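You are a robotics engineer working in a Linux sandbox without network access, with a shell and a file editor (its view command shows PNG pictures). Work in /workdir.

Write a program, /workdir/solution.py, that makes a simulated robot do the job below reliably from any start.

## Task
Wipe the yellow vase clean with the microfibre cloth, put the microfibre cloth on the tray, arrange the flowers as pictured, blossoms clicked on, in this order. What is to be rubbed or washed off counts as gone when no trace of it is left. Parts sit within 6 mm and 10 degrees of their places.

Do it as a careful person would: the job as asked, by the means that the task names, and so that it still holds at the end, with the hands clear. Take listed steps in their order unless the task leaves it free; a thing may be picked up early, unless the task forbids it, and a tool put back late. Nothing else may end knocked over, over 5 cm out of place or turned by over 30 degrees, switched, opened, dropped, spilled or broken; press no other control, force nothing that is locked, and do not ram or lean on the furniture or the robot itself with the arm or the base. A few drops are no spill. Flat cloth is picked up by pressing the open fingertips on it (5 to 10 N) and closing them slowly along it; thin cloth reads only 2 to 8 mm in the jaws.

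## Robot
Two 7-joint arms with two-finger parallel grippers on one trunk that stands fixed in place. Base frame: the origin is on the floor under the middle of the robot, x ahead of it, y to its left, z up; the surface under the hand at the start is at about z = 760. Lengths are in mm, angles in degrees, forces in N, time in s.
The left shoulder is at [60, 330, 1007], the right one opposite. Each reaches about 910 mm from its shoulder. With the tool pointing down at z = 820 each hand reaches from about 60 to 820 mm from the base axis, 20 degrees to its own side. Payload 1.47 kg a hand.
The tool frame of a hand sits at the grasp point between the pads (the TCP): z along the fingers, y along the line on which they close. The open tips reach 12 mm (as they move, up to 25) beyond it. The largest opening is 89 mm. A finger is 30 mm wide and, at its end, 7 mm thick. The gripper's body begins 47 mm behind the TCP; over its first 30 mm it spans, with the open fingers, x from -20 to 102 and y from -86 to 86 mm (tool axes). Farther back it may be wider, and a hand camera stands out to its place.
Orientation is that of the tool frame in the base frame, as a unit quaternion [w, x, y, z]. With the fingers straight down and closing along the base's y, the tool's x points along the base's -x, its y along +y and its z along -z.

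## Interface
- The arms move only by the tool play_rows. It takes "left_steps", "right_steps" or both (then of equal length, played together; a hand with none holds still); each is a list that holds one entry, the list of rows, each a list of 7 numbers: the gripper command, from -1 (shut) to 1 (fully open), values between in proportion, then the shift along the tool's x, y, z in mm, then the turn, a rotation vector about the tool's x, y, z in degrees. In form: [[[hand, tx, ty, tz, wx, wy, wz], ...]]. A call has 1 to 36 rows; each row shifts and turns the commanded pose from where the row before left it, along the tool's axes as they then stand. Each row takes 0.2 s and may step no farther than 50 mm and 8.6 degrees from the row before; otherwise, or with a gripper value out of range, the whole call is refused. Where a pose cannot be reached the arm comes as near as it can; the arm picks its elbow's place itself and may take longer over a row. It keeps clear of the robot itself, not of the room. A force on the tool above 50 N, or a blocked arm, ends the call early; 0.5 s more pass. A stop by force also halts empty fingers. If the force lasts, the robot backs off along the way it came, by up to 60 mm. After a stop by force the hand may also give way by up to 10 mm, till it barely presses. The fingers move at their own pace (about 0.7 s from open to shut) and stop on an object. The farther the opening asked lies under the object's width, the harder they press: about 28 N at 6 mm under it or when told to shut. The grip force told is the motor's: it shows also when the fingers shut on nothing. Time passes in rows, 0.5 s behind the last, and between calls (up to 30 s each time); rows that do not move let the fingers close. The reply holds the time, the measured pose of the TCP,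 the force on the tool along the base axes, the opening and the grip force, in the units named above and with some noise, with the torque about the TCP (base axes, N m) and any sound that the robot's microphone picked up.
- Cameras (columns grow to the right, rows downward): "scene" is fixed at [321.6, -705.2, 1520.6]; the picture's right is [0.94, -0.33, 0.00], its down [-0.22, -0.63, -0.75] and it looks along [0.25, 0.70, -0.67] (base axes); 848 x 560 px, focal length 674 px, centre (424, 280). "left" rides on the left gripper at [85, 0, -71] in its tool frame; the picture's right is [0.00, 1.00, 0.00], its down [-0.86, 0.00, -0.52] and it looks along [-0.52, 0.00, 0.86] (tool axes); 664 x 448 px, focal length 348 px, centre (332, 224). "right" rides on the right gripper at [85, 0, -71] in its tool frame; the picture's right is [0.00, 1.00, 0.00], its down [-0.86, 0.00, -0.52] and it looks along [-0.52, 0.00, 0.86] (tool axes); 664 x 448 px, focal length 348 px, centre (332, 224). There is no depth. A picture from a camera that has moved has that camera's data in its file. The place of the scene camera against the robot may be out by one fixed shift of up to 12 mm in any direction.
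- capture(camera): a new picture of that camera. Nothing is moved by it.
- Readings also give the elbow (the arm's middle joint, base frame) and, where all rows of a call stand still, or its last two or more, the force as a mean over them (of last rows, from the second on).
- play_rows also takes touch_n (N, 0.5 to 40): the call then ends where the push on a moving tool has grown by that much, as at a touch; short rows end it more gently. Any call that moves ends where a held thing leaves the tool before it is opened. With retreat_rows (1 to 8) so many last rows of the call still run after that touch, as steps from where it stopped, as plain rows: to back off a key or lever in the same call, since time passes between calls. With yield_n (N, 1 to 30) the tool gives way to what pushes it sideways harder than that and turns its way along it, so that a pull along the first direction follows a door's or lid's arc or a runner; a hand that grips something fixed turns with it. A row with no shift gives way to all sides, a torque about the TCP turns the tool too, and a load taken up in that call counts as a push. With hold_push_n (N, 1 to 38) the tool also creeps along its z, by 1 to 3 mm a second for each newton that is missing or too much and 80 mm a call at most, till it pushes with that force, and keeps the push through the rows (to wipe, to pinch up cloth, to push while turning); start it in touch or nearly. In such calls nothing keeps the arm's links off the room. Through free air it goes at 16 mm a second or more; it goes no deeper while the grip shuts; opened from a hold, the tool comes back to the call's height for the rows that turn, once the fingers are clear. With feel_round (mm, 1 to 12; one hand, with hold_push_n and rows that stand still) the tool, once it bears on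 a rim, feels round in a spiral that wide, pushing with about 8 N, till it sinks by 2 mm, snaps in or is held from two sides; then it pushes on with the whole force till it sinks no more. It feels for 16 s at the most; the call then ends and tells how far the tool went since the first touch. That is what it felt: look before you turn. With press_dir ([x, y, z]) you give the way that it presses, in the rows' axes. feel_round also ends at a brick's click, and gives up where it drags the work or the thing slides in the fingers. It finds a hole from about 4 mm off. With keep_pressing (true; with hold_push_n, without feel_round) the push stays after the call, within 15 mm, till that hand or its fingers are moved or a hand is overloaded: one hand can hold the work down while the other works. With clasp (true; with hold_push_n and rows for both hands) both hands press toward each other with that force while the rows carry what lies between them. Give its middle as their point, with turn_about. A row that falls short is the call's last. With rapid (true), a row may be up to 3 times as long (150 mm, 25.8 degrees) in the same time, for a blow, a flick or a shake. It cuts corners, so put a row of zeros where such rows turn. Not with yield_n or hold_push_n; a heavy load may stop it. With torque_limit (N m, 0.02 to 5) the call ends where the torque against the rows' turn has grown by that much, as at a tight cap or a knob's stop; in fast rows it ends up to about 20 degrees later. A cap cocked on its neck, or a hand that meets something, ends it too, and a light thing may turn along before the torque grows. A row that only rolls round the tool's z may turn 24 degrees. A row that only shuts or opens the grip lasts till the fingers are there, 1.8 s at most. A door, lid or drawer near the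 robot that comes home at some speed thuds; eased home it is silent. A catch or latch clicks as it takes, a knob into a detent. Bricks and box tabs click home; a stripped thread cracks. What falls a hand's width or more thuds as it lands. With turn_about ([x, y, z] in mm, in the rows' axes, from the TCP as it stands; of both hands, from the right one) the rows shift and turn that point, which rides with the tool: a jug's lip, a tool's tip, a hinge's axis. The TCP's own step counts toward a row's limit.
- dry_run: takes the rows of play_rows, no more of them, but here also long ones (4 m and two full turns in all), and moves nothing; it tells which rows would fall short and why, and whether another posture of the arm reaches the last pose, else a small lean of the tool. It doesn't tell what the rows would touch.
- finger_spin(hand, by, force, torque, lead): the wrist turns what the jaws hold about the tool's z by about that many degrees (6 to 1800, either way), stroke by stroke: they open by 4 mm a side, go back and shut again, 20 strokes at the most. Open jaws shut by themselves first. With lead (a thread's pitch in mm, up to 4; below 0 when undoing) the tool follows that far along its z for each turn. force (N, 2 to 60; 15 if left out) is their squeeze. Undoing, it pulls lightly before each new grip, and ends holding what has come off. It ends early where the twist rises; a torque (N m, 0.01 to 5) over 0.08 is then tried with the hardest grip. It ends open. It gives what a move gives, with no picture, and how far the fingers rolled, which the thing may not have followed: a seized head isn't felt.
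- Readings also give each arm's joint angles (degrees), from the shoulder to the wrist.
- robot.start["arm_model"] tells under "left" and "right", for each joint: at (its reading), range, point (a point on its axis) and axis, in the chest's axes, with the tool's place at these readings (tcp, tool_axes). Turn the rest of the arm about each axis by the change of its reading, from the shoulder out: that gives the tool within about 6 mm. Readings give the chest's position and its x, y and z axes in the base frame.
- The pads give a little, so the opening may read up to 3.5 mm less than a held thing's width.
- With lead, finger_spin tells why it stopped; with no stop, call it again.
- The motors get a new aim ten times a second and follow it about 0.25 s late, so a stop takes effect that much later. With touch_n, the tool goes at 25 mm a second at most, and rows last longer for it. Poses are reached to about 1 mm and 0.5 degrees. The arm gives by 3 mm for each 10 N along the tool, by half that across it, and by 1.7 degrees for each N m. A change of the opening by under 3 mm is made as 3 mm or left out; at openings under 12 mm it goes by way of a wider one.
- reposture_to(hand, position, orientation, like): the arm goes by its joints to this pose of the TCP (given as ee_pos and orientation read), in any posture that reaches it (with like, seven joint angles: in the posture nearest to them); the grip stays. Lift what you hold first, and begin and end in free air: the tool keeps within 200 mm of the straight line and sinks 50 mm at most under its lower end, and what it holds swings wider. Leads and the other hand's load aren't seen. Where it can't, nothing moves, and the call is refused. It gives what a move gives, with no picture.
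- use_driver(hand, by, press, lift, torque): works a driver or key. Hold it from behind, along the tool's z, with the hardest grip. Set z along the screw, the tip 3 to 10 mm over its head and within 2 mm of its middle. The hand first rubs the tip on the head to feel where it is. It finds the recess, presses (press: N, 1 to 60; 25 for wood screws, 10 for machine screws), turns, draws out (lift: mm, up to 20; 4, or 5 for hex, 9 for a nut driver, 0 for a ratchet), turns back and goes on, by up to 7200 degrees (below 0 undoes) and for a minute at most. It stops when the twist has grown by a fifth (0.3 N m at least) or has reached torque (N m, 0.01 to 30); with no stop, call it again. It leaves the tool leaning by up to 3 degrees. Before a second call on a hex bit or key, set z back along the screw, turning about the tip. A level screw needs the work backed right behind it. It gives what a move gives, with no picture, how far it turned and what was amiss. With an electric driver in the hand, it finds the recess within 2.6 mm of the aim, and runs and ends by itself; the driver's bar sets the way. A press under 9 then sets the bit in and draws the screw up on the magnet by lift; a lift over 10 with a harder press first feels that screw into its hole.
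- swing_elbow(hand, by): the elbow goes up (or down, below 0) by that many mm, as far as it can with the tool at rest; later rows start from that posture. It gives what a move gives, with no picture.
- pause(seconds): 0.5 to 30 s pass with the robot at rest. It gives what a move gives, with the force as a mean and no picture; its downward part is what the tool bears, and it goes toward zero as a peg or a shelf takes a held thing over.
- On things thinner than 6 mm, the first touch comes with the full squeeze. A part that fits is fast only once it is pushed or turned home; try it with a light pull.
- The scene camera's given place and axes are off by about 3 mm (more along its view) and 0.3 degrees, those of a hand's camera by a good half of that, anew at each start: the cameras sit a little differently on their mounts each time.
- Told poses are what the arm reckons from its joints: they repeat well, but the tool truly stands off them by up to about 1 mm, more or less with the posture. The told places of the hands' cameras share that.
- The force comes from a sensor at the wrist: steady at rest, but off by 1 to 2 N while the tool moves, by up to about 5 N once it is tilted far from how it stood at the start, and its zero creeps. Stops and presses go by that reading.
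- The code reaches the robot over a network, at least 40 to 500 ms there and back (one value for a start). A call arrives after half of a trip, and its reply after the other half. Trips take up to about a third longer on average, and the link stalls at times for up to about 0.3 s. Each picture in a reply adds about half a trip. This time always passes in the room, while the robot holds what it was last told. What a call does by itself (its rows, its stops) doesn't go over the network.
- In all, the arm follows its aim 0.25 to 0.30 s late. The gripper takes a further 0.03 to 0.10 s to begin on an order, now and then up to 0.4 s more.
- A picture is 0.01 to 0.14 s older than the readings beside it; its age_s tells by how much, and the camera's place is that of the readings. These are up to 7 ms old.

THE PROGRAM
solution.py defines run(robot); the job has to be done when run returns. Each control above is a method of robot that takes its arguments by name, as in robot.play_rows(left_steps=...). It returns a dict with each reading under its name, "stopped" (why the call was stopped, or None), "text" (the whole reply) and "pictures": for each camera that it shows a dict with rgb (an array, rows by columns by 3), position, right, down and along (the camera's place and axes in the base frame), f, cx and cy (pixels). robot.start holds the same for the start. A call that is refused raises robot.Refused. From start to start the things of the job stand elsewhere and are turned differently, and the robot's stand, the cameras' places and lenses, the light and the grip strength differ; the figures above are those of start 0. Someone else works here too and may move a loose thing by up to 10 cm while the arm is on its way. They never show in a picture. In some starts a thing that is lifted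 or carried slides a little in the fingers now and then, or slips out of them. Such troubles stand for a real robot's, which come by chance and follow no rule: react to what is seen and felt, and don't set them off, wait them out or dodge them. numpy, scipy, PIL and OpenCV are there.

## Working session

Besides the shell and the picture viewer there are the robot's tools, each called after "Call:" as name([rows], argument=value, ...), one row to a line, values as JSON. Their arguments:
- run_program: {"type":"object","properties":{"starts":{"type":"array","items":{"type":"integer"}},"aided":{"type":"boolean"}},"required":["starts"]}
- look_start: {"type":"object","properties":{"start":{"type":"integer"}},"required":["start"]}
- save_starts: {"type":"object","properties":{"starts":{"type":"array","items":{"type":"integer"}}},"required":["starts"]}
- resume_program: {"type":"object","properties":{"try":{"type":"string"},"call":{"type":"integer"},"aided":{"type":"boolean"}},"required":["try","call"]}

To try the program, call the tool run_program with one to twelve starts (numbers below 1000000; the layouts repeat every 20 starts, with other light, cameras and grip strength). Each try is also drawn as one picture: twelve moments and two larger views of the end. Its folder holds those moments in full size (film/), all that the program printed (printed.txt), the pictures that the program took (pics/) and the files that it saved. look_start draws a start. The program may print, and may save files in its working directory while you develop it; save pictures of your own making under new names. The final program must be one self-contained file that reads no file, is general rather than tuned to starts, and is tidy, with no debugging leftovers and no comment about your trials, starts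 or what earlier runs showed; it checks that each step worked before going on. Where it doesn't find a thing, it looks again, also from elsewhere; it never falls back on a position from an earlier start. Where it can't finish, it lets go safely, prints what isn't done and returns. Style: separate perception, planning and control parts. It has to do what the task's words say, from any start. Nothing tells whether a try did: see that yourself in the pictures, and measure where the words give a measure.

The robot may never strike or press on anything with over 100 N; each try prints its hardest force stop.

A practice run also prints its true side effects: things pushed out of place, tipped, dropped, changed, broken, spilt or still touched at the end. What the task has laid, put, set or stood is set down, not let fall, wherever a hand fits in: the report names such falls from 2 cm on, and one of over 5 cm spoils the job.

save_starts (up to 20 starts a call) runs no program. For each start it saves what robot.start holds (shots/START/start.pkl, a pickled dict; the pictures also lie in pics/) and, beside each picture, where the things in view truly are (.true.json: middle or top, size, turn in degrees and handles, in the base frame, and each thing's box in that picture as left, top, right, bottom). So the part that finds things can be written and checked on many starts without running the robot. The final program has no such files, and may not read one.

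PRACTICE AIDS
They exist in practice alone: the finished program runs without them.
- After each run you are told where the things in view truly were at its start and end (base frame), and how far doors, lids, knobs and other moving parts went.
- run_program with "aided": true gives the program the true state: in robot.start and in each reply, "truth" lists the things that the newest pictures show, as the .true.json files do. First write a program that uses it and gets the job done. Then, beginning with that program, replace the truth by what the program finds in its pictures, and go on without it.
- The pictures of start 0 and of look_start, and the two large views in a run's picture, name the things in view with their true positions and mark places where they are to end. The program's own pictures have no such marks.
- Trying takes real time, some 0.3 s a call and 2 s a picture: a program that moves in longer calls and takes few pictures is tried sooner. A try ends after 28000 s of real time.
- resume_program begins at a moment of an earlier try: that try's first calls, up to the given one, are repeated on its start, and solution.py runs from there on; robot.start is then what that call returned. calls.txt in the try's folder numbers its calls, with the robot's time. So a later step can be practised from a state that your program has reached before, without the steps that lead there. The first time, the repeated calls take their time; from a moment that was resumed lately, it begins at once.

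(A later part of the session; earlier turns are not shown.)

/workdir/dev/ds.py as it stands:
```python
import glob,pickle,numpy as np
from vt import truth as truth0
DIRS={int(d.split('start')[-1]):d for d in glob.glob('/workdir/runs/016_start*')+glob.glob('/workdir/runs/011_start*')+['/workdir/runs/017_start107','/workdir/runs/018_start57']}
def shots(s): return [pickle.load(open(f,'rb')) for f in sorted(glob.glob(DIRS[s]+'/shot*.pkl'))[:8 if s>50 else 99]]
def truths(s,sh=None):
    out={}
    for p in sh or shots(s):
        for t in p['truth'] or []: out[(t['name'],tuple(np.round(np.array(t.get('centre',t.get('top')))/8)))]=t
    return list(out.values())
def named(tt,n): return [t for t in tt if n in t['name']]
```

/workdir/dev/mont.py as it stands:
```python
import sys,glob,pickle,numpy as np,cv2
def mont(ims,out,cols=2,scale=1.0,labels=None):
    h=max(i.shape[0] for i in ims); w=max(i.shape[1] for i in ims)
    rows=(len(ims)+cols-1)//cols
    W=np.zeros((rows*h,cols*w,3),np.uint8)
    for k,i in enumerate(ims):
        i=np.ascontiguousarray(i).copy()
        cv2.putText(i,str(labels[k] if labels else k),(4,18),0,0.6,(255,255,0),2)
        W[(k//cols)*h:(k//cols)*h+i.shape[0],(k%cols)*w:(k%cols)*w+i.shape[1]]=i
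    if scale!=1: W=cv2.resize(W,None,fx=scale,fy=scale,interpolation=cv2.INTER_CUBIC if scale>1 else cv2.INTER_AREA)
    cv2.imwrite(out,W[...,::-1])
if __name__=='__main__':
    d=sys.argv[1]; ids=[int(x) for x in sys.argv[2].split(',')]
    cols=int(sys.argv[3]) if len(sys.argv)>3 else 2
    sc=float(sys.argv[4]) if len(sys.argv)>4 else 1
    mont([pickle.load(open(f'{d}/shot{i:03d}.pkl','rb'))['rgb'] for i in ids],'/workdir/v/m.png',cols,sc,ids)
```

View /workdir/v/m.png

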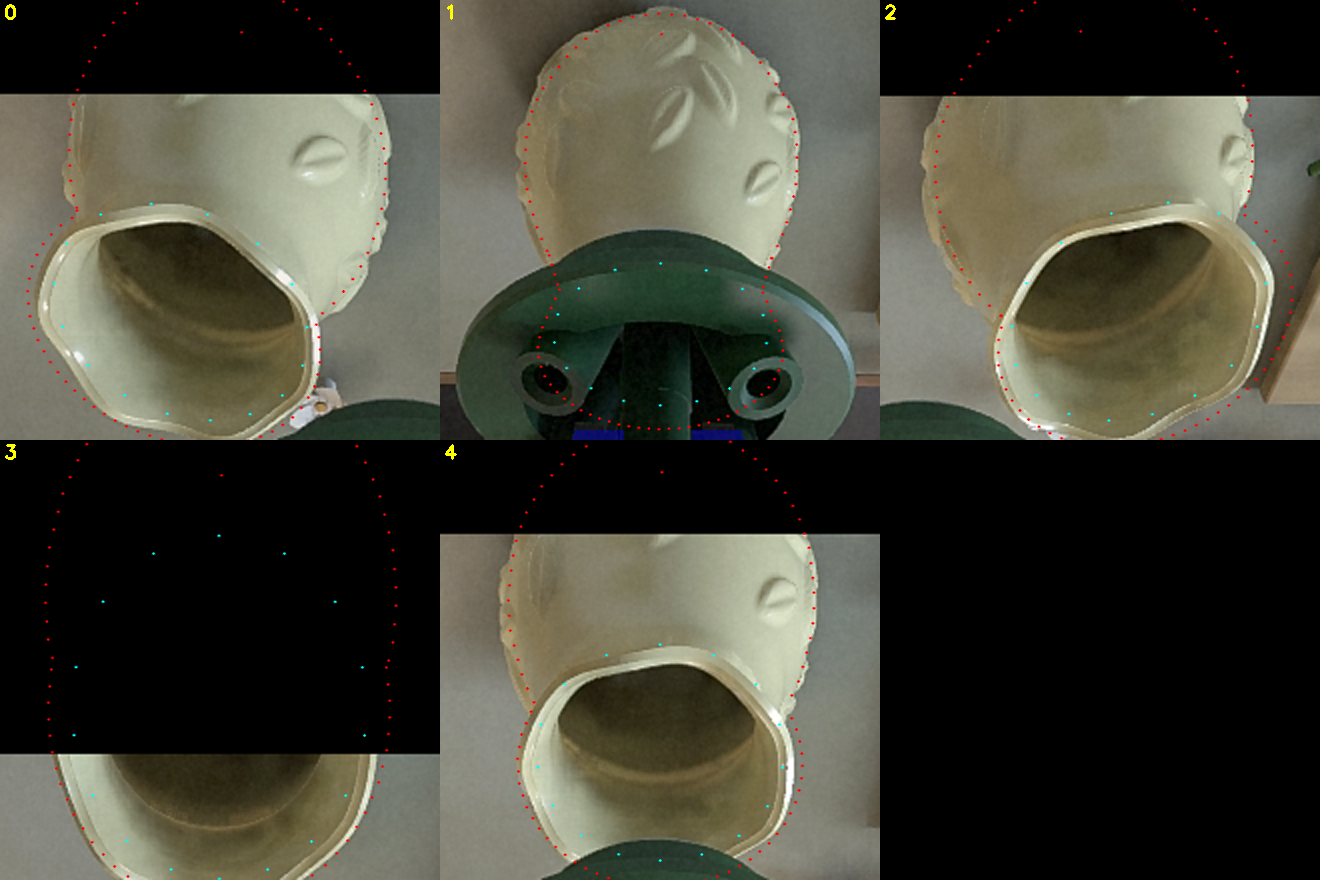

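```bash
cd /workdir; cat src/b_shapes.py | head -70; grep -E "fit.* seat VASE|seat Pholder" runs/02[2-4]*/log.txt | cut -c1-190
```

```text
# =============================================================================
# Shapes of the things and of the hand
# =============================================================================
TABLE_Z, TABLE_WIDTH = 760.0, 1210.0

VASE_HEIGHTS = (0, 10, 25, 45, 60, 75, 90, 105, 120, 130, 144)
VASE_RADII = (28, 38, 47, 51.5, 50, 46, 40, 34, 31, 31.5, 36)
VASE_RIM_WIDTHS = (62, 80)

HOLDER_SEAT = 122.0          # height of the seated holder's underside in the vase
HOLDER_YAW = 45.0            # the leaflet shows the tubes on the diagonals ...
VASE_FRONT = 174.0           # ... of a vase whose marked side has this azimuth
# Mouths of the five tubes in the holder's frame, the middle one first; z points out.
HOLDER_MOUTHS = frame(
    np.vstack([56.0 * Z, ring(25.5, 33.7, 4)]),
    np.vstack([Z, heading(np.arange(4) * 90.0, 70.0)]))

# A sprig's frame sits at the end of its stem, with z toward the peg.
SPRIG_LENGTH = 118.0
SPRIG_SINKS = 30.0
BUD_TOP, BUD_WIDTH = 111.0, 11.0

# A blossom's frame sits at the mouth of its tube, with z toward the petals and x to a petal's tip.
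PETAL = np.array([(4.6, 0, 17), (6.1, 4.4, 16), (9.1, 7.5, 17.3), (12.8, 7.9, 20), (16.1, 5, 21.4), (18.1, 0, 22.8),
                  (15.8, -3.8, 23.5), (12, -6.8, 24), (7.5, -7.3, 22.5), (5.1, -4.6, 18)])
PETAL_HEIGHT, PETAL_TOP = 22.0, 24.0
PEG_SINKS, PEG_EARLY = 7.0, 1.2  # the peg meets it that much sooner than the pictures suggest
LYING = 21.0  # the elevation of its axis when it lies on its side

# The frames of the stand, the tray and the leaflet sit on the table, with x away from their front.
STAND_SIZE = np.array([240.0, 220.0, 12.0])
STAND_SOCKETS = np.array([(90, 70, 40), (90, 0, 40), (90, -70, 40), (32, 35, 40), (32, -35, 40)], float)
STAND_PEGS = np.array([(-32, 71, 22), (-32, 19, 22), (-32, -34, 22), (-88, 71, 22), (-88, 19, 22)], float)
TRAY_SIZE, TRAY_RIM = np.array([363.0, 270.0, 5.0]), 30.0
LEAFLET_FACE = np.array([(-94, -210, 3), (-94, 210, 3), (38, 210, 265), (38, -210, 265)], float)
CLOTH_HEIGHT, CLOTH_RADIUS = 45.0, 62.0
BOTTLE_RADIUS, BOTTLE_HEIGHT = 38.0, 246.0

# Rods (two ends and a radius) that fill each kind of part, and the height of its middle.
BLOSSOM_RODS = [(5 * Z, 13 * Z, 6.5)] + [(19 * Z, tip, 6.0) for tip in ring(12.3, 20, 5)]
PART_RODS = {
    "holder": [(12 * Z, carry(mouth, -5 * Z), 6.5) for mouth in HOLDER_MOUTHS]
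    + [(a, b, 12.0) for a, b in zip(ring(27, 14, 8), np.roll(ring(27, 14, 8), 1, 0))],
    "sprig": [(2 * Z, 48 * Z, 2.5), (63 * Z, 84 * Z, 16.0), (102 * Z, 112 * Z, 6.0)],
    "pink": BLOSSOM_RODS,
    "white": BLOSSOM_RODS,
    "cloth": [(0 * Z, 0 * Z, CLOTH_RADIUS)],
}
NAMES = {"holder": "holder", "sprig": "sprig", "pink": "pink blossom", "white": "white blossom", "cloth": "cloth"}
PART_MIDDLES = {"holder": 28.0, "sprig": 59.0, "pink": 12.0, "white": 12.0}

SIDES = ("left", "right")
FULL_OPENING, EMPTY = 88.8, 1.5  # what the fingers read when open, and at most when shut on nothing
FINGER_BALLS = 23
CAMERA_IN_TOOL = frame([85.1, 0.0, -70.65], (-0.5171, 0, 0.8559), Y)


@dataclass(eq=False)
class Part:
    """A part at a pose; score tells how clearly it was seen, and views holds the close ones that showed it there."""
    kind: str
    place: np.ndarray
    score: float = 1.0
    views: list = field(default_factory=list)

    def middle(self):
        return carry(self.place, PART_MIDDLES[self.kind] * Z)

    def is_standing_sprig(self):
        return self.kind == "sprig" and axis_of(self.place)[2] > 0.8
runs/022_start1001/log.txt: 284.3  1230   fit5 seat VASE_LOOK 4@26 0.50 d [6.6, -4.0, 0.0] [6.6, -4.0, 0.0] err [ 6.6 -2.3  0. ] tilt 0/0
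runs/022_start1001/log.txt: 301.8  1260   fit6 seat Pholder 3@29 0.75 d [-1.2, -1.5, -1.7] [-1.6, -1.1, -1.7] err [ 2.8 -2.6 -0. ] tilt 0/0
runs/022_start1003/log.txt: 242.0  1055   fit5 seat VASE_LOOK 5@27 0.53 d [0.0, 2.0, 0.0] [0.0, 2.0, 0.0] err [-0.8  4.   0. ] tilt 0/0
runs/022_start1003/log.txt: 253.5  1081   fit6 seat Pholder 3@30 0.76 d [-0.4, -1.4, -0.2] [-0.6, -2.6, -0.2] err [-1.9  0.2  0.2] tilt 1/0
runs/022_start1004/log.txt: 361.7  1556   fit5 seat VASE_LOOK 5@30 0.50 d [4.6, -1.1, 0.0] [4.6, -1.1, 0.0] err [ 3.  -2.5  0. ] tilt 0/0
runs/022_start1004/log.txt: 376.6  1586   fit6 seat Pholder 3@33 0.69 d [1.0, 1.4, -0.3] [0.6, 1.3, -0.3] err [-1.  0.  1.] tilt 0/0
runs/022_start1006/log.txt: 255.1  1164   fit5 seat VASE_LOOK 5@27 0.52 d [1.8, 3.5, 0.0] [1.8, 3.5, 0.0] err [0.6 2.8 0. ] tilt 0/0
runs/022_start1006/log.txt: 269.8  1194   fit6 seat Pholder 3@30 0.75 d [0.5, -2.0, -0.6] [0.6, -3.0, -0.6] err [ 0.7 -0.6 -0.6] tilt 1/0
runs/022_start1007/log.txt: 346.2  1740   fit6 seat VASE_LOOK 5@39 0.54 d [2.3, -1.5, 0.0] [2.3, -1.5, 0.0] err [2.5 0.1 0. ] tilt 0/0
runs/022_start1007/log.txt: 359.5  1767   fit7 seat Pholder 3@42 0.76 d [-2.3, -1.0, -1.7] [-3.5, -1.3, -1.7] err [-0.8 -0.  -0.7] tilt 1/0
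runs/022_start1009/log.txt: 417.1  1394   fit5 seat VASE_LOOK 5@45 0.54 d [2.3, -1.5, 0.0] [2.3, -1.5, 0.0] err [ 2.1 -3.7  0. ] tilt 0/0
runs/022_start1009/log.txt: 431.7  1422   fit6 seat Pholder 3@48 0.75 d [-2.8, -1.5, -1.9] [-3.8, -1.4, -1.9] err [-1.6 -3.  -3.6] tilt 1/0
runs/022_start1011/log.txt: 241.4  1137   fit5 seat VASE_LOOK 5@27 0.57 d [0.3, -0.1, 0.0] [0.3, -0.1, 0.0] err [0.4 2.9 0. ] tilt 0/0
runs/022_start1011/log.txt: 254.4  1163   fit6 seat Pholder 3@30 0.75 d [2.1, -0.1, 0.3] [1.8, -1.8, 0.2] err [ 0.3 -1.4  0.9] tilt 2/0
runs/022_start1014/log.txt: 266.7  1178   fit5 seat VASE_LOOK 5@27 0.48 d [4.8, -2.3, 0.0] [4.8, -2.3, 0.0] err [ 2.2 -1.3  0. ] tilt 0/0
runs/022_start1014/log.txt: 280.2  1205   fit6 seat Pholder 3@30 0.72 d [-1.2, -1.9, -1.1] [-2.6, -1.6, -1.2] err [ 1.7 -0.6  2. ] tilt 2/0
runs/023_start1000/log.txt: 255.5  1304   fit5 seat VASE_LOOK 5@27 0.53 d [-0.5, 1.8, 0.0] [-0.5, 1.8, 0.0] err [-1.3  5.6  0. ] tilt 0/0
runs/023_start1000/log.txt: 271.5  1327   fit6 seat Pholder 3@30 0.76 d [-1.2, -0.1, -0.1] [-0.9, -1.4, -0.1] err [-0.4  1.6  1.6] tilt 2/0
runs/023_start1002/log.txt: 217.8  1163   fit5 seat VASE_LOOK 5@27 0.50 d [2.3, -2.3, 0.0] [2.3, -2.3, 0.0] err [2.  0.1 0. ] tilt 0/0
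runs/023_start1002/log.txt: 227.6  1182   fit6 seat Pholder 3@30 0.77 d [-1.3, 0.2, -1.9] [-2.4, 0.0, -2.0] err [-2.4  0.3 -3.1] tilt 1/0
runs/023_start1010/log.txt: 247.9  1343   fit5 seat VASE_LOOK 5@27 0.54 d [3.9, -3.7, 0.0] [3.9, -3.7, 0.0] err [3.1 0.1 0. ] tilt 0/0
runs/023_start1010/log.txt: 259.6  1364   fit6 seat Pholder 3@30 0.76 d [-0.7, 0.7, -0.9] [-1.9, 0.4, -0.9] err [-0.   0.8  0.5] tilt 2/0
runs/023_start1013/log.txt: 243.2  1195   fit5 seat VASE_LOOK 5@27 0.47 d [0.6, -0.5, 0.0] [0.6, -0.5, 0.0] err [1.7 3.  0. ] tilt 0/0
runs/023_start1013/log.txt: 254.2  1218   fit6 seat Pholder 3@30 0.76 d [0.4, -0.5, -2.0] [0.1, -2.2, -2.0] err [ 1.7 -1.  -2.9] tilt 2/0
runs/023_start1015/log.txt: 285.7  1229   fit5 seat VASE_LOOK 5@36 0.49 d [5.5, 0.2, 0.0] [5.5, 0.2, 0.0] err [ 5.4 -4.2  0. ] tilt 0/0
runs/023_start1015/log.txt: 295.2  1248   fit6 seat Pholder 3@39 0.60 d [-2.1, -0.1, -0.3] [-1.4, 0.2, -0.3] err [ 1.6 -1.4  1.1] tilt 1/0
runs/023_start1017/log.txt: 235.7  1107   fit5 seat VASE_LOOK 5@27 0.52 d [4.9, 0.6, 0.0] [4.9, 0.6, 0.0] err [2.1 2.8 0. ] tilt 0/0
runs/023_start1017/log.txt: 246.5  1128   fit6 seat Pholder 3@30 0.76 d [1.0, -1.2, -1.1] [0.6, -2.0, -1.1] err [ 2.  -1.5 -2. ] tilt 1/0
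runs/023_start1019/log.txt: 229.1  1106   fit5 seat VASE_LOOK 5@27 0.52 d [1.1, -2.0, 0.0] [1.1, -2.0, 0.0] err [ 0.6 -0.3  0. ] tilt 0/0
runs/023_start1019/log.txt: 242.9  1131   fit6 seat Pholder 3@30 0.76 d [-0.5, -0.1, -1.3] [-1.6, 0.1, -1.3] err [-3.  -0.3 -1.9] tilt 1/0
runs/023_start1023/log.txt: 276.8  1181   fit5 seat VASE_LOOK 5@27 0.55 d [2.7, 2.2, 0.0] [2.7, 2.2, 0.0] err [0.8 6.2 0. ] tilt 0/0
runs/023_start1023/log.txt: 291.6  1208   fit6 seat Pholder 3@30 0.73 d [0.8, -4.8, -0.1] [1.0, -5.9, -0.1] err [1.5 1.4 0.3] tilt 1/0
runs/023_start1027/log.txt: 252.2  1270   fit5 seat VASE_LOOK 5@27 0.52 d [3.4, -4.0, 0.0] [3.4, -4.0, 0.0] err [ 3.2 -0.6  0. ] tilt 0/0
runs/023_start1027/log.txt: 267.1  1291   fit6 seat Pholder 3@30 0.75 d [-0.8, -0.0, -0.7] [-1.6, -0.3, -0.7] err [-0.9 -0.4 -1.6] tilt 1/0
runs/023_start1029/log.txt: 224.7  1099   fit5 seat VASE_LOOK 5@27 0.49 d [2.0, -5.1, 0.0] [2.0, -5.1, 0.0] err [3.2 0.5 0. ] tilt 0/0
runs/023_start1029/log.txt: 236.4  1124   fit6 seat Pholder 3@30 0.74 d [-3.3, -0.2, -1.1] [-4.7, -0.6, -1.2] err [-0.7 -2.1 -2.2] tilt 2/0
runs/024_start110/log.txt:  83.5   223   fit2 seat VASE_LOOK 5@16 0.47 d [6.0, 0.7, 0.0] [6.0, 0.7, 0.0] err [ 5.7 -0.9  0. ] tilt 0/0
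runs/024_start110/log.txt:  99.3   284   fit4 seat VASE_LOOK 5@21 0.48 d [0.6, -0.1, 0.0] [0.6, -0.1, 0.0] err [6.5 0.2 0. ] tilt 0/0
runs/024_start110/log.txt: 116.3   340   fit6 seat VASE_LOOK 5@26 0.48 d [0.4, -0.1, 0.0] [0.4, -0.1, 0.0] err [6.7 0.3 0. ] tilt 0/0
runs/024_start110/log.txt: 134.5   393   fit8 seat VASE_LOOK 5@31 0.50 d [0.2, -0.0, 0.0] [0.2, -0.0, 0.0] err [6.9 0.5 0. ] tilt 0/0
runs/024_start110/log.txt: 147.0   425   fit9 seat Pholder 3@34 0.76 d [-2.3, 0.0, -0.6] [-3.9, 0.1, -0.6] err [ 2.6 -0.8  4.2] tilt 2/0
runs/024_start112/log.txt:  71.7   228   fit2 seat VASE_LOOK 5@16 0.53 d [0.7, 2.1, 0.0] [0.7, 2.1, 0.0] err [ 2.1 -1.   0. ] tilt 0/0
runs/024_start112/log.txt:  82.7   265   fit3 seat Pholder 3@19 0.76 d [-1.5, -0.1, -0.4] [-2.2, -0.1, -0.4] err [-1.3  0.5  0.2] tilt 1/0
runs/024_start113/log.txt:  87.8   259   fit2 seat VASE_LOOK 5@16 0.45 d [2.4, 4.9, 0.0] [2.4, 4.9, 0.0] err [-0.9  2.9  0. ] tilt 0/0
runs/024_start113/log.txt: 102.4   309   fit3 seat Pholder 3@19 0.76 d [-0.2, -1.2, -1.4] [-0.2, -2.9, -1.4] err [ 0.1  1.8 -0.6] tilt 2/0
runs/024_start505/log.txt:  97.2   256   fit2 seat VASE_LOOK 5@16 0.53 d [5.0, 1.2, 0.0] [5.0, 1.2, 0.0] err [ 5.8 -1.4  0. ] tilt 0/0
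runs/024_start505/log.txt: 118.0   321   fit4 seat VASE_LOOK 5@21 0.52 d [0.6, 0.9, 0.0] [0.6, 0.9, 0.0] err [ 6.4 -0.6  0. ] tilt 0/0
runs/024_start505/log.txt: 132.2   358   fit5 seat Pholder 3@24 0.73 d [-2.1, -0.1, -0.9] [-3.7, -0.2, -0.9] err [ 2.1  0.  -0.2] tilt 2/0
runs/024_start515/log.txt:  83.0   257   fit2 seat VASE_LOOK 5@16 0.49 d [3.7, 0.2, 0.0] [3.7, 0.2, 0.0] err [ 7.  -1.8  0. ] tilt 0/0
runs/024_start515/log.txt:  97.6   319   fit4 seat VASE_LOOK 5@21 0.51 d [-0.2, 0.6, 0.0] [-0.2, 0.6, 0.0] err [ 8.4 -0.8  0. ] tilt 0/0
runs/024_start515/log.txt: 111.8   371   fit6 seat VASE_LOOK 5@26 0.47 d [0.5, -0.3, 0.0] [0.5, -0.3, 0.0] err [ 8.8 -0.9  0. ] tilt 0/0
runs/024_start515/log.txt: 126.0   424   fit8 seat VASE_LOOK 5@31 0.48 d [0.3, 0.3, 0.0] [0.3, 0.3, 0.0] err [ 9.2 -0.4  0. ] tilt 0/0
runs/024_start515/log.txt: 139.3   464   fit10 seat VASE_LOOK 5@36 0.45 d [0.8, 0.2, 0.0] [0.8, 0.2, 0.0] err [ 9.8 -0.2  0. ] tilt 0/0
runs/024_start515/log.txt: 148.8   503   fit12 seat VASE_LOOK 5@41 0.22 d [-0.0, 1.4, 0.0] [-0.0, 1.4, 0.0] err [9.5 1.7 0. ] tilt 0/0
runs/024_start515/log.txt: 158.5   533   fit13 seat Pholder 3@44 0.51 d [-3.6, 0.8, -1.3] [-5.4, 0.7, -1.3] err [ 3.7  0.2 -1. ] tilt 2/0
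runs/024_start517/log.txt:  82.2   248   fit2 seat VASE_LOOK 5@16 0.48 d [1.0, 6.6, 0.0] [1.0, 6.6, 0.0] err [0.9 3.3 0. ] tilt 0/0
runs/024_start517/log.txt:  92.5   282   fit3 seat Pholder 3@19 0.77 d [-0.2, -1.3, -0.4] [-0.4, -2.9, -0.4] err [ 0.3 -1.1 -0.3] tilt 2/0
```

```bash
cd /workdir; sed -n 1,300p src/c_see.py
```

```text
# =============================================================================
# Perception: pictures, colours and the fitting of shapes
# =============================================================================
def ramp(values, low, high):
    return np.clip((values - low) / (high - low), 0, 1)


def above_neighbours(values, size):
    """The values less the median of so many pixels around."""
    values = values - np.median(values[::8, ::8])
    steps = np.clip(128 + 70 * values, 0, 255).astype(np.uint8)
    return values - (cv2.medianBlur(steps, size) - 127.5) / 70


def colour_map(name, logs):
    """How much each pixel looks like the named colour; a step of 1 is a clear edge.

    Lamps and daylight change the warmth of a surface, but hardly its tint.
    """
    red, blue, light = logs[..., 0] - logs[..., 1], logs[..., 2] - logs[..., 1], logs.mean(2)
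    tint, warmth = 0.85 * red + 0.5 * blue, 0.5 * red - 0.85 * blue
    green = ramp(tint, -0.14, -0.5)
    plain = ramp(np.abs(tint + 0.05), 0.3, 0.15) * ramp(light, 3.7, 4.2)

    def above_usual(values):
        usual = np.median(values[::4, ::4][plain[::4, ::4] > 0.5 * plain.max()])
        return plain * np.maximum(values - usual + 0.7, 0)

    makers = {
        "green": lambda: green,
        "holder": lambda: green * ramp(warmth, 0.3, 0.15),
        "cloth": lambda: green * ramp(red, -0.45, -0.6) * ramp(warmth, 0.12, 0.02),
        "pink": lambda: ramp(np.minimum(tint, red + 0.7 * blue), 0.06, 0.28),
        "blue": lambda: ramp(blue, 0.2, 0.5),
        "stain": lambda: ramp(above_neighbours(tint + 0.5 * blue, 25), 0.02, 0.2),
        "odd": lambda: ramp(np.abs(above_neighbours(light, 61)), 0.08, 0.3) * ramp(np.abs(tint + 0.05), 0.25, 0.15),
        "gold": lambda: ramp(warmth, 0.25, 0.7) * ramp(red, 0.0, 0.15),
        "light": lambda: 1.5 * light,
        "top": lambda: ramp(light - np.percentile(light[::4, ::4], 65), -0.75, -0.35),
        "brown": lambda: 5 * np.minimum(red, 0.4),
        "any": lambda: np.dstack([3.5 * light, 5 * tint, 4 * warmth]),
        "white": lambda: above_usual(2 * light - 5 * warmth + 12 * tint),
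        "yellow": lambda: above_usual(1.5 * light + 2 * warmth - 12 * tint),
        "wood": lambda: above_usual(7 * np.minimum(warmth, 0.4) + 6 * tint + 0.5 * light),
        "pale": lambda: above_usual(1.5 * light - 5 * warmth),
    }
    return makers[name]().astype(np.float32)


class View:
    """A picture from a hand, whose camera truly stands so far off its told place."""

    def __init__(self, picture, offset):
        self.position, self.focal = np.add(picture["position"], offset), float(picture["f"])
        self.axes = unit([picture["right"], picture["down"], picture["along"]])
        self.tool = pose(self.position, self.axes.T) @ inverse(CAMERA_IN_TOOL)
        lens = np.array([[self.focal, 0, picture["cx"] - 0.5], [0, self.focal, picture["cy"] - 0.5], [0, 0, 1]])
        self.matrix = lens @ np.hstack([self.axes, -self.axes @ self.position[:, None]])
        self.layers = [np.log(cv2.GaussianBlur(picture["rgb"].astype(np.float32), (0, 0), 0.7) + 8)]
        self.hidden, self.maps, self.masked = np.zeros(picture["rgb"].shape[:2], np.uint8), {}, {}

    def without(self, pieces):
        """The same view, in which what the convex pieces cover counts as unseen."""
        view = copy.copy(self)
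        view.hidden, view.masked = self.hidden.copy(), {}
        for pixels, depths in map(self.project, pieces):
            if (depths > 20).sum() > 2:
                cv2.fillConvexPoly(view.hidden, cv2.convexHull(pixels[depths > 20].round().astype(np.int32)), 1)
        return view

    def within(self, place):
        """The same view for things that are given in the frame of that place."""
        view = copy.copy(self)
        view.position, view.axes = carry(inverse(place), self.position), self.axes @ place[:3, :3]
        view.matrix = self.matrix @ place
        return view

    def shared_with(self, views):
        """A view of those colours that other views from this hand show too, which are those of its load."""
        view = copy.copy(self)
        view.layers, view.maps, view.masked = [layer for other in (self, *views) for layer in other.layers], {}, {}
        return view

    def project(self, points):
        """Pixels and depths of points."""
        scaled = points @ self.matrix[:, :3].T + self.matrix[:, 3]
        return scaled[..., :2] / np.maximum(scaled[..., 2:], 1), scaled[..., 2]

    def frames(self, points, margin=0.0):
        """Whether the points lie in the picture, or within so many mm of it."""
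        pixels, depths = self.project(points)
        half = np.array(self.hidden.shape[::-1]) / 2
        excess = (np.abs(pixels - half) - half).max(-1)
        return (depths > 20) & (excess * depths < margin * self.focal)

    def map(self, colour):
        if colour not in self.maps:
            self.maps[colour] = np.min([colour_map(colour, layer) for layer in self.layers], axis=0)
        return self.maps[colour]

    def sample(self, colour, places, points):
        """The colour map at the points of a thing at each of the places; NaN where unseen."""
        if colour not in self.masked:
            self.masked[colour] = self.map(colour).copy()
            self.masked[colour][self.hidden > 0] = np.nan
        matrices = (self.matrix @ places).astype(np.float32)
        across, down, depth = (matrices[:, i, :3] @ points.T.astype(np.float32) + matrices[:, i, 3:]
                               for i in range(3))
        scale = 1 / np.maximum(depth, 1)
        return cv2.remap(self.masked[colour], across * scale, down * scale, cv2.INTER_LINEAR, borderValue=[np.nan] * 4)

    def outline(self, place, pieces, covers, width):
        """Points just inside and outside the joint outline of convex pieces, in the thing's frame."""
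        hulls, rims = [], []
        for piece in [*pieces, *covers]:
            pixels = self.project(carry(place, piece))[0]
            order = cv2.convexHull(pixels.astype(np.float32), returnPoints=False)[:, 0]
            order = np.append(order, order[0])
            sides = np.diff(pixels[order], axis=0)
            normals = unit(sides[:, ::-1] * (1, -1))
            hulls.append((normals, dot(normals, pixels[order[:-1]])))
            run = np.append(0, np.cumsum(norm(sides)))
            stops = np.arange(0.5, int(np.clip(run[-1] / 3, 6, 70))) * run[-1] / int(np.clip(run[-1] / 3, 6, 70))
            points = np.stack([np.interp(stops, run, c) for c in piece[order].T], 1)
            rims.append((points, normals[np.searchsorted(run, stops) - 1]))
        inner, outer = [], []
        for own, (points, normals) in enumerate(rims[:len(pieces)]):
            pixels, depths = self.project(carry(place, points))
            free = np.ones(len(points), bool)
            for other, (facing, offsets) in enumerate(hulls):
                if other != own:
                    free &= ((pixels + width * normals) @ facing.T - offsets).max(1) > 0.5 * width
            steps = (normals * (width * depths / self.focal)[:, None]) @ self.axes[:2] @ place[:3, :3]
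            inner.append((points - steps)[free])
            outer.append((points + steps)[free])
        return np.vstack([*inner, pieces[0][:1]]), np.vstack([*outer, pieces[0][:1]])


@dataclass
class Cue:
    """Points of a thing that show more of a colour than their partners, or than a half.

    With the colour "any", every difference from the partners counts.
    """
    colour: str
    inner: np.ndarray
    outer: np.ndarray = None
    weight: float = 1.0


@dataclass
class Look:
    """How a thing shows in pictures: by the outline of its convex pieces and by further cues."""
    colour: str
    pieces: list
    cues: list = field(default_factory=list)
    covers: list = field(default_factory=list)
    reach: float = 60.0
    weight: float = 1.0   # how much the colour counts along the outline
    edge: float = 0.0     # how much a step of any kind counts there
    details: tuple = ()   # looks of portions that count on their own

    def cues_in(self, view, place, width):
        inner, outer = view.outline(place, self.pieces, self.covers, width)
        cues = [Cue(self.colour, inner, outer, self.weight), Cue("any", inner, outer, self.edge), *self.cues]
        return ([cue for cue in cues if cue.weight and len(cue.inner) > 1]
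                + [cue for detail in self.details for cue in detail.cues_in(view, place, width)])


def agreement(views, cues, places, reach=60.0):
    """How well each of the places agrees with the views, up to about 0.7; cues has a list for each view."""
    total, weight = np.zeros(len(places)), np.full(len(places), 1e-6)
    for view, listed in zip(views, cues):
        shown = np.flatnonzero(view.frames(origin(places), reach))
        for cue in listed:
            weight += 0.2 * cue.weight / len(views)
            for part in (shown[i:i + 20000] for i in range(0, len(shown), 20000)):
                steps = view.sample(cue.colour, places[part], cue.inner)
                if cue.outer is None:
                    steps = 2 * steps - 1
                else:
                    steps = steps - view.sample(cue.colour, places[part], cue.outer)
                if cue.colour == "any":
                    steps = norm(steps) - 0.25
                known = np.isfinite(steps)
                total[part] += cue.weight * np.tanh(1.2 * np.where(known, steps, 0)).mean(1)
                weight[part] += cue.weight * (0.1 + 0.9 * known.mean(1))
    return total / weight


def nudged(place, changes, pivot, across):
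    """The place after rows of a shift and a rotation vector.

    They count along its own axes (or with y toward across), about the point at pivot on its z axis.
    """
    sideways = axis_of(place, 0) if across is None else np.cross(across, axis_of(place))
    hinge = frame(carry(place, pivot * Z), axis_of(place), sideways)
    moves = pose(changes[..., :3], Rotation.from_rotvec(changes[..., 3:], degrees=True).as_matrix())
    return hinge @ moves @ inverse(hinge) @ place


def match(views, look, place):
    """How well the views agree with a thing at that place."""
    return float(agreement(views, [look.cues_in(view, place, 1.5) for view in views], place[None], np.inf)[0])


def fit(views, look, place, spread, pivot=0.0, across=None, stiffness=0.01,
        widths=(4, 3, 2.5, 2, 1.5, 1.5, 1, 1, 1, 1), start=None):
    """The pose near the given one that agrees best with the views, and that agreement.

    spread tells how far the pose may be off, as a row for nudged; start, in shares of it, narrows
    the search. Widths are the cues' sizes in pixels, round by round.
    """
    views = [view for view in views if view.frames(carry(place, pivot * Z), look.reach)]
    if not views:
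        return place, 0.0
    random, spread = np.random.default_rng(0), np.array(spread, float)
    mean, scatter = (np.zeros(6), np.eye(6)) if start is None else (start, 0.12 * np.eye(6))
    for width in widths:
        cues = [look.cues_in(view, nudged(place, mean * spread, pivot, across), width) for view in views]
        trials = random.multivariate_normal(mean, scatter, 150) * (spread > 0)
        scores = agreement(views, cues, nudged(place, trials * spread, pivot, across), np.inf)
        best = trials[np.argsort(stiffness * dot(trials, trials) - scores)[:15]]
        scatter = 0.3 * scatter + 0.7 * (best - mean).T @ (best - mean) / len(best)
        mean = best.mean(0)
    place = nudged(place, mean * spread, pivot, across)
    return place, match(views, look, place)


def leading(places, scores, count, apart, points=np.zeros((1, 3))):
    """Indices of the best places whose given points keep apart."""
    order, chosen = np.argsort(-scores)[:4000], []
    spots = carry(places[order], points)
    while len(order) and len(chosen) < count:
        chosen.append(order[0])
        distances = norm(spots - spots[0]).mean(1)
        order, spots = order[distances > apart], spots[distances > apart]
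    return chosen


def search(views, cues, places, count, apart, reach=60.0, **options):
    """The best of many places, by cues that are alike in all views."""
    scores = agreement(views, [cues] * len(views), places, reach)
    return places[leading(places, scores, count, apart, **options)]


# =============================================================================
# Perception: how the things look
# =============================================================================
def rod(radius, low, high):
    return np.vstack([ring(radius, low), ring(radius, high)])


def along(*heights):
    return np.multiply.outer(np.array(heights, float), Z)


def slab(size, low, high):
    return np.stack(grid((-size[0] / 2, size[0] / 2), (-size[1] / 2, size[1] / 2), (low, high)), 1)


def border(corners, width, count=8):
    """Points within and beyond the sides of a flat, upright-cornered outline."""
    share = np.linspace(0.1, 0.9, count)[:, None]
    inner, outer = [], []
    for a, b in zip(corners, np.roll(corners, 1, 0)):
        out = width * unit((a + b) / 2 - corners.mean(0))
        inner.append(a + share * (b - a) - out)
        outer.append(a + share * (b - a) + out)
    return np.vstack(inner), np.vstack(outer)


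def top_corners(size):
    return np.array([(-1, -1, 2), (-1, 1, 2), (1, 1, 2), (1, -1, 2)]) * size / 2


def hole_cue(mouths, radius, weight, depth=0.0):
    """Dark holes in lighter rings."""
    return Cue("light", carry(mouths, ring(radius, 0.0, 8)).reshape(-1, 3),
               carry(mouths, ring(0.3 * radius, -depth, 8)).reshape(-1, 3), weight)


def blossom_look(colour, edge):
    centre = Cue("gold", ring(1.2, 17.7, 8), ring(5.5, 17.7, 8), 0.35)
    return Look(colour, [TUBE, *carry(turn(Z, np.arange(5) * 72.0), PETAL)], [centre], reach=15, edge=edge)


TUBE = rod(6, 0, 17)
STEM = rod(2.25, 0, 52)
BUD = np.vstack([ring(2.5, 93), rod(BUD_WIDTH / 2, 99, BUD_TOP)])
PEG = rod(2.8, BUD_TOP, SPRIG_LENGTH)
LEAVES = np.vstack([ring(2.5, 44), ring(14, 62), ring(18, 80), ring(17, 97)])
SPRIG_BODY = Cue("green", np.vstack([along(5, 15, 25, 35, 45, 55, 65, 75, 85, 102, 108, 114),
                                    ring(5, 64, 4), ring(6, 74, 4)]), weight=0.6)
SPRIG_LOOK = Look("green", [STEM, BUD, PEG], [SPRIG_BODY], [LEAVES])
BLOSSOM_LOOKS = {"pink": blossom_look("pink", 0.0), "white": blossom_look("white", 0.6)}
HOLDER_LOOK = Look("green", [rod(38, 21, 25), rod(28, 0, 21), *carry(HOLDER_MOUTHS, rod(6.2, -25, 0))],
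                   [hole_cue(HOLDER_MOUTHS, 4.8, 1.0, 1.5),
                    Cue("light", ring(28.5, 25, 24), ring(24.5, 25, 24), 0.3)], reach=20)
VASE_THROAT = Cue("light", ring(32, 137), ring(12, 120), 0.5)  # dark within the light rim
```

```bash
cd /workdir; sed -n 300,410p src/c_see.py; cat dev/fv.py; grep -n "fits" dev/t1.py
```

```text
VASE_THROAT = Cue("light", ring(32, 137), ring(12, 120), 0.5)  # dark within the light rim
VASE_LOOK = Look("yellow", [np.vstack([ring(r, h, 32) for r, h in zip(VASE_RADII[i:j], VASE_HEIGHTS[i:j])])
                            for i, j in ((0, 7), (6, 9), (8, 11))], [VASE_THROAT], reach=20)
STAND_LOOK = Look("wood", [slab(STAND_SIZE, 0, STAND_SIZE[2])], [hole_cue(pose(STAND_SOCKETS), 7, 0.6)], reach=100)
TRAY_LOOK = Look("pale", [slab(TRAY_SIZE, 0, TRAY_SIZE[2])] + [
    slab(size, 0, TRAY_RIM) + (x, y, 0) for size, x, y in (
        ((4, TRAY_SIZE[1]), -179.5, 0), ((4, TRAY_SIZE[1]), 179.5, 0), ((TRAY_SIZE[0], 4), 0, 133))], reach=150)
LEAFLET_LOOK = Look("pale", [LEAFLET_FACE], reach=200)
BOTTLE_LOOK = Look("blue", [rod(BOTTLE_RADIUS - 3, 8, 130)], reach=40)
PART_LOOKS = {"holder": HOLDER_LOOK, "sprig": SPRIG_LOOK, **BLOSSOM_LOOKS}
# A sprig from its side, where its top stands free; from its top, where the bud stands before the leaves;
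# and from behind, where the stem's end stands free.
TOP_LOOK = Look("green", [BUD, PEG], [Cue("green", along(*range(58, 98, 4)), weight=0.3),
                                      Cue("green", along(*range(101, 117, 2)), along(*range(123, 139, 2)), 0.4)],
                [LEAVES], reach=120, edge=0.3, details=[Look("green", [PEG], covers=[BUD], weight=0.5)])
BUD_BODY = Cue("green", np.vstack([along(65, 75, 85, 102, 108, 114), ring(4, 105, 6)]), weight=0.3)
BUD_LOOK = Look("green", [BUD, PEG], [BUD_BODY], reach=120, weight=0.3, edge=1.0,
                details=[Look("green", [piece], weight=0.0, edge=0.4) for piece in (PEG, ring(BUD_WIDTH / 2, BUD_TOP))])
STEM_LOOK = Look("green", [STEM, BUD, PEG], [Cue("green", along(*range(2, 30, 3)), along(*range(-9, -37, -3)), 0.6)],
                 [LEAVES], details=[Look("green", [rod(2.25, 0, 2)], covers=[rod(2.4, 4, 52)], weight=0.6)])
HELD_LOOKS = {"holder": HOLDER_LOOK, "sprig": STEM_LOOK,
              **{colour: replace(look, weight=0.5, edge=1.0) for colour, look in BLOSSOM_LOOKS.items()}}


# =============================================================================
# Perception: finding the things
# =============================================================================
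FAINT, CLEAR, SURE = 0.18, 0.3, 0.45  # agreements: worth a closer look, confirmed, and beyond doubt
FARTHEST = 860.0                      # the hands reach no farther ahead
SURE_OF_BUD = 0.54                    # leaves have many edges, so a bud has to agree better


def spots(step, around=None, radius=150.0):
    """Points at the table's height, all over the reach of the arms or around a point."""
    if around is None:
        return np.stack(grid(np.arange(120, 1050, step), np.arange(-700, 560, step), [TABLE_Z]), 1)
    span = np.arange(-radius, radius + 1, step)
    return np.stack(grid(span + around[0], span + around[1], [TABLE_Z]), 1)


def turned(points, turns):
    """Every one of the turns at every one of the points."""
    return (pose(points)[:, None] @ turns).reshape(-1, 4, 4)


def coloured(views, colour, points, least):
    """Those of the points that show the colour in most views."""
    return points[agreement(views, [[Cue(colour, np.zeros((1, 3)))]] * len(views), pose(points), 0.0) > least]


def strongest(fits):
    """The one of the poses with their agreements that agrees best."""
    return max(fits, key=lambda found: found[1], default=(None, 0.0))


def best_fit(views, look, places, spread, **options):
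    """The best fit from several starts, and its agreement."""
    return strongest(fit(views, look, place, spread, **options) for place in places)


def find_flat(views, look, corners, yaws):
    """A board, tray or sheet with the given corners."""
    cue = Cue(look.colour, *border(corners, 18))
    starts = search(views, [cue], turned(spots(22), turn(Z, yaws)), 8, 60, look.reach, points=corners)
    return best_fit(views, look, starts, (14, 14, 0, 0, 0, 6), widths=(12, 10, 8, 6, 5, 4, 3, 2, 2, 1.5),
                    stiffness=0.002)


def find_stand(views):
    place, _ = find_flat(views, STAND_LOOK, top_corners(STAND_SIZE), np.arange(0, 90, 10))
    return best_fit(views, STAND_LOOK, place @ turn(Z, np.arange(4) * 90.0), (6, 6, 0, 0, 0, 2))


def find_tray(views):
    place, _ = find_flat(views, TRAY_LOOK, top_corners(TRAY_SIZE), np.arange(0, 180, 10))
    return best_fit(views, TRAY_LOOK, place @ turn(Z, (0, 180)), (5, 5, 0, 0, 0, 1.5))


def find_leaflet(views):
    return find_flat(views, LEAFLET_LOOK, LEAFLET_FACE, np.arange(-45, 46, 5))


def find_bottle(views):
    starts = search(views, [Cue("blue", rod(20, 20, 110))], pose(spots(15)), 1, 50)
    return best_fit(views, BOTTLE_LOOK, starts, (12, 12, 0, 0, 0, 0), widths=(8, 6, 4, 3, 2, 2))


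def find_cloth(views):
    """The middle of the cloth on the table, or None; the holder has a like colour but is smaller."""
    points = spots(5)
    shown = agreement(views, [[Cue("cloth", 20 * Z[None])]] * len(views), pose(points), 20.0) > 0
    patches = ndimage.label(ndimage.binary_opening(shown.reshape(len(np.unique(points[:, 0])), -1), iterations=4))[0]
    sizes = np.bincount(patches.ravel(), minlength=2)[1:]
    return points[patches.ravel() == 1 + sizes.argmax()].mean(0) if 25 * sizes.max() > CLOTH_RADIUS ** 2 else None


def find_vase(views, around=None):
    points = spots(8, around)
    cues = [Cue("yellow", ring(28, 55, 12), ring(85, 10, 12)), replace(VASE_THROAT, weight=1.5)]
    starts = search(views, cues, pose(points[points[:, 0] < FARTHEST]), 8, 30, 20.0)
    place, _ = best_fit(views, VASE_LOOK, starts, (10, 10, 0, 0, 0, 0), widths=(10, 8, 6, 4, 3, 2), stiffness=0.002)
    return fit(views, VASE_LOOK, place, (2, 2, 0, 0, 0, 0), widths=(2, 2, 1.5, 1.5, 1.5))


def find_table(views):
    """The table's front right corner, with the top along its x and y."""
    front, side = np.outer(np.arange(30, 800, 30), Y), np.outer(np.arange(20, 330, 20), X)

    def edges(width):
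        return [Cue("top", front + (width + 10) * X, front - width * X), Cue("top", front + 50 * X, None, 0.5),
                Cue("top", side + width * Y, side - width * Y, 0.5)]
"""fv.py RUN START fitids [half] [zoom] : overlay fits"""
from pv import *
def rundir(r,s): return f'/workdir/runs/{r}_start{s}'
def shot(r,s,i): return pickle.load(open(f'{rundir(r,s)}/shot{i:03d}.pkl','rb'))
def fits(r,s): return pickle.load(open(rundir(r,s)+'/fits.pkl','rb'))
def look_of(n): return G[n] if n.endswith('_LOOK') else (PART_LOOKS if n[0]=='P' else HELD_LOOKS)[n[1:]]
def views_for(r,s,f):
    V=[view_of(shot(r,s,i)).within(b) for i,b in f['shots']]
    if f.get('extra'):
        v=V[0].shared_with([view_of(shot(r,s,i)) for i in f['extra']]); v.sample('green',pose()[None],np.zeros((1,3)))
        v.rgb=np.repeat((v.maps['green']*255).astype(np.uint8)[...,None],3,2)//2+v.rgb//2; return [v]
    return V
def mid_of(f,T): return carry(T,{'TOP_LOOK':100,'BUD_LOOK':108,'VASE_LOOK':80,'Rsprig':45,'STEM_LOOK':45,'Psprig':59,'Pholder':30}.get(f['look'],12)*Z)
if __name__=='__main__':
    r,s=sys.argv[1:3]; F=fits(r,s); h=int(sys.argv[4]) if len(sys.argv)>4 else 80; k=float(sys.argv[5]) if len(sys.argv)>5 else 3; ims=[]
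    for spec in sys.argv[3].split(','):
        f=F[int(spec.rstrip('lr'))]; V=views_for(r,s,f)
        for v in (V[-1:] if 'l' in spec else V):
            ims.append(draw(v,[] if 'r' in spec else [(look_of(f['look']),f['after'])],k,(mid_of(f,f['after']),h)))
    mont(ims,'/workdir/v/m.png',max(1,int(1500//(2*h*k))),1.0)
24:    FITS.append(dict(who=who,look=n,shots=[(v.shot,v.base) for v in views],extra=getattr(views[0],'extra',[]),before=place,after=out[0],score=out[1],args=a,kw=k)); pickle.dump(FITS,open('fits.pkl','wb'))
47:    FITS.append(dict(who='relocate',look='P'+part.kind,shots=[(v.shot,v.base) for v in views],before=part.place,after=part.place,score=part.score)); pickle.dump(FITS,open('fits.pkl','wb'))
```

```bash
cd /workdir; cat dev/pv.py | head -50; sed -n 1,60p dev/t1.py
```

```text
import sys,time,glob,pickle
G={}
exec(''.join(open(f).read() for f in sorted(glob.glob('/workdir/src/[a-h]_*.py'))),G); globals().update({k:v for k,v in G.items() if not k.startswith('__')})
from ds import *
from mont import mont
def view_of(p,start=None):
    v=View(p,np.zeros(3) if start is None else start); v.rgb=p['rgb']
    if p['cam']=='scene': return v
    w=(p.get('read') or {}).get(p['cam']+'_grip_width',88.8)
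    return v.without([carry(v.tool,q) for q in finger_pieces(w)])
def views_of(s): return [view_of(p) for p in shots(s) if p['cam']!='scene']
def draw(v,items,k=1.0,box=None):
    im=v.rgb.copy(); im[v.hidden>0]=im[v.hidden>0]//2+np.uint8((0,0,80))
    o=np.zeros(2)
    if box is not None:
        c=v.project(np.asarray(box[0],float))[0].round().astype(int); h=box[1]; c=np.clip(c,-300,900)
        im=cv2.copyMakeBorder(im,700,700,700,700,0)[c[1]+700-h:c[1]+700+h,c[0]+700-h:c[0]+700+h]; o=c-h
        im=(255*(im/255.)**(1/1.25)).astype(np.uint8)
    im=cv2.resize(im,None,fx=k,fy=k,interpolation=cv2.INTER_CUBIC)
    for look,place,*c in items:
        if place is None: continue
        pts=[np.vstack([sum(v.outline(place,l.pieces,l.covers,1.0))/2 for l in (look,*look.details)])]+[q.inner for q in look.cues]
        for j,P in enumerate(pts):
            uv,d=v.project(carry(place,P))
            for u in ((uv+0.5-o)*k-0.5)[(d>20)&(np.abs(uv).max(1)<3000)]: cv2.circle(im,tuple((u*16).round().astype(int).tolist()),12,c[0] if c else ((255,0,0) if j==0 else (0,255,255)),-1,cv2.LINE_AA,4)
    return im
def yaw(T): return float(azimuth_of(axis_of(T,0)))
import os,sys,traceback
START=int(os.getcwd().split('start')[-1]); FITS=[]; SPY=[None]; NTROUBLE=[0]
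np.set_printoptions(suppress=True,precision=1)
_vi,_vw=View.__init__,View.within
def _init(s,p,pieces): _vi(s,p,pieces); s.shot=NSHOT[0]-1; s.base=pose()
def _within(s,place): v=_vw(s,place); v.base=place; return v
_vs=View.shared_with
def _shared(s,views): v=_vs(s,views); v.extra=[w.shot for w in views]; return v
View.__init__,View.within,View.shared_with=_init,_within,_shared
def lookname(look):
    if look is STEM_LOOK: return 'STEM_LOOK'
    if look.colour in('pink','white') and look.reach==120: return 'P'+look.colour
    for n,d in (('P',PART_LOOKS),('H',HELD_LOOKS)):
        for k,v in d.items():
            if v is look: return n+k
    return next((k for k,v in globals().items() if v is look and k.endswith('_LOOK')),'?')
def vs_truth(kind,place):
    n={'white':'white b','vase':'yellow'}.get(kind,kind); T=things(SPY[0],n)
    c=carry(place,PART_MIDDLES.get(kind,72)*Z)
    if not T: return 'no truth'
    t=min(T,key=lambda t:norm(c-t['centre'])); return 'err %s tilt %.0f/%s'%(c-t['centre'],angle_between(axis_of(place),Z),t.get('tilt'))
def record(who,views,look,place,out,a,k):
    n=lookname(look); kind={'TOP_LOOK':'sprig','BUD_LOOK':'sprig','STEM_LOOK':'sprig','VASE_LOOK':'vase'}.get(n,n[1:])
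    FITS.append(dict(who=who,look=n,shots=[(v.shot,v.base) for v in views],extra=getattr(views[0],'extra',[]),before=place,after=out[0],score=out[1],args=a,kw=k)); pickle.dump(FITS,open('fits.pkl','wb'))
    top={'sprig':111,'holder':50}.get(kind,22)
    log('  fit%d'%(len(FITS)-1),who,n,'%d@%d'%(len(views)+len(FITS[-1]['extra']),views[-1].shot),'%.2f'%out[1],'d',origin(out[0])-origin(place),carry(out[0],top*Z)-carry(place,top*Z),vs_truth(kind,views[-1].base@out[0]))
_fit,_track=fit,track
def fit(views,look,place,*a,**k):
    out=_fit(views,look,place,*a,**k); who=sys._getframe(1).f_code.co_name
    if who=='refit_part': who=sys._getframe(2).f_code.co_name
    if who in('near','seat','hold_vase','follow') and views: record(who,views,look,place,out,a,k)
    return out
def track(views,look,place,*a,**k):
    out=_track(views,look,place,*a,**k); record(sys._getframe(1).f_code.co_name,views,look,place,out,a,k); return out
def spy_on(cls,name,before=None,after=None):
    f=cls.__dict__[name]; static=isinstance(f,staticmethod); f=f.__func__ if static else f
    def g(*a,**k):
        if before: log(name.upper(),*before(*a,**k))
        r=f(*a,**k)
        if after: log(' ',name,'->',*after(r,*a,**k))
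        return r
    setattr(cls,name,staticmethod(g) if static else g)
def show(p): return '%s %.2f %s %s'%(p.kind,p.score,p.middle().round(),vs_truth(p.kind,p.place))
def show_plan(p): return (p.side[0],p.grip.name+str(p.grip.opening) if p.grip else '','c%.1f'%p.cost,origin(p.tool).round().astype(int).tolist(),'t%.0f'%angle_between(axis_of(p.tool),-Z),'a%.0f'%angle_between(axis_of(p.tool),-axis_of(p.part.place)) if p.part else '') if p else ('none',)
spy_on(Cell,'survey',lambda s:(),lambda r,s:['%s %.2f'%(p.kind[:2],p.score) for p in s.scene.loose])
def _rel(r,s,views,part):
    FITS.append(dict(who='relocate',look='P'+part.kind,shots=[(v.shot,v.base) for v in views],before=part.place,after=part.place,score=part.score)); pickle.dump(FITS,open('fits.pkl','wb'))
    return 'fit%d'%(len(FITS)-1),show(part)
spy_on(Cell,'relocate',None,_rel)
spy_on(Planner,'pick',None,lambda r,*a:show_plan(r))
spy_on(Florist,'pick',lambda s,*a:a); spy_on(Florist,'hand_over',lambda s,g,a,b:show_plan(a)); spy_on(Florist,'seek',lambda s,t:(t,)); spy_on(Planner,'flank',None,lambda r,*a,**k:show_plan(r)); spy_on(Florist,'set_down',lambda s,a:(a.side,))
for n in('seat','plant','click'): spy_on(Florist,n,lambda s,arm,plan,tube:(tube,)+show_plan(plan))
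spy_on(Arm,'seize',None,lambda r,s,p,g:(s.side,g.name,s.opening))
spy_on(Arm,'touch',None,lambda r,s,goal,force,**k:(r,norm(origin(goal)-origin(s.tool)),s.heard))
spy_on(Arm,'press',None,lambda r,s,force,*a,**k:(force,origin(s.tool),s.heard))
spy_on(Florist,'nudge',lambda s,t:(t,)); spy_on(Job,'check',lambda s:())
for n in('inspect','find_trace'): spy_on(Wiper,n,lambda s:(),lambda r,s:(r,))
spy_on(Wiper,'turn_vase',lambda s,t:(t,),lambda r,s,t:(s.turned,))
for n in('rub','pinch_cloth','lay_cloth','check_cloth'): spy_on(Wiper,n,lambda s,*a:())
spy_on(Florist,'shove',lambda a,p,w:(a.side,p.kind,w)); spy_on(Florist,'feel_in',None,lambda r,*a:(r,))
```

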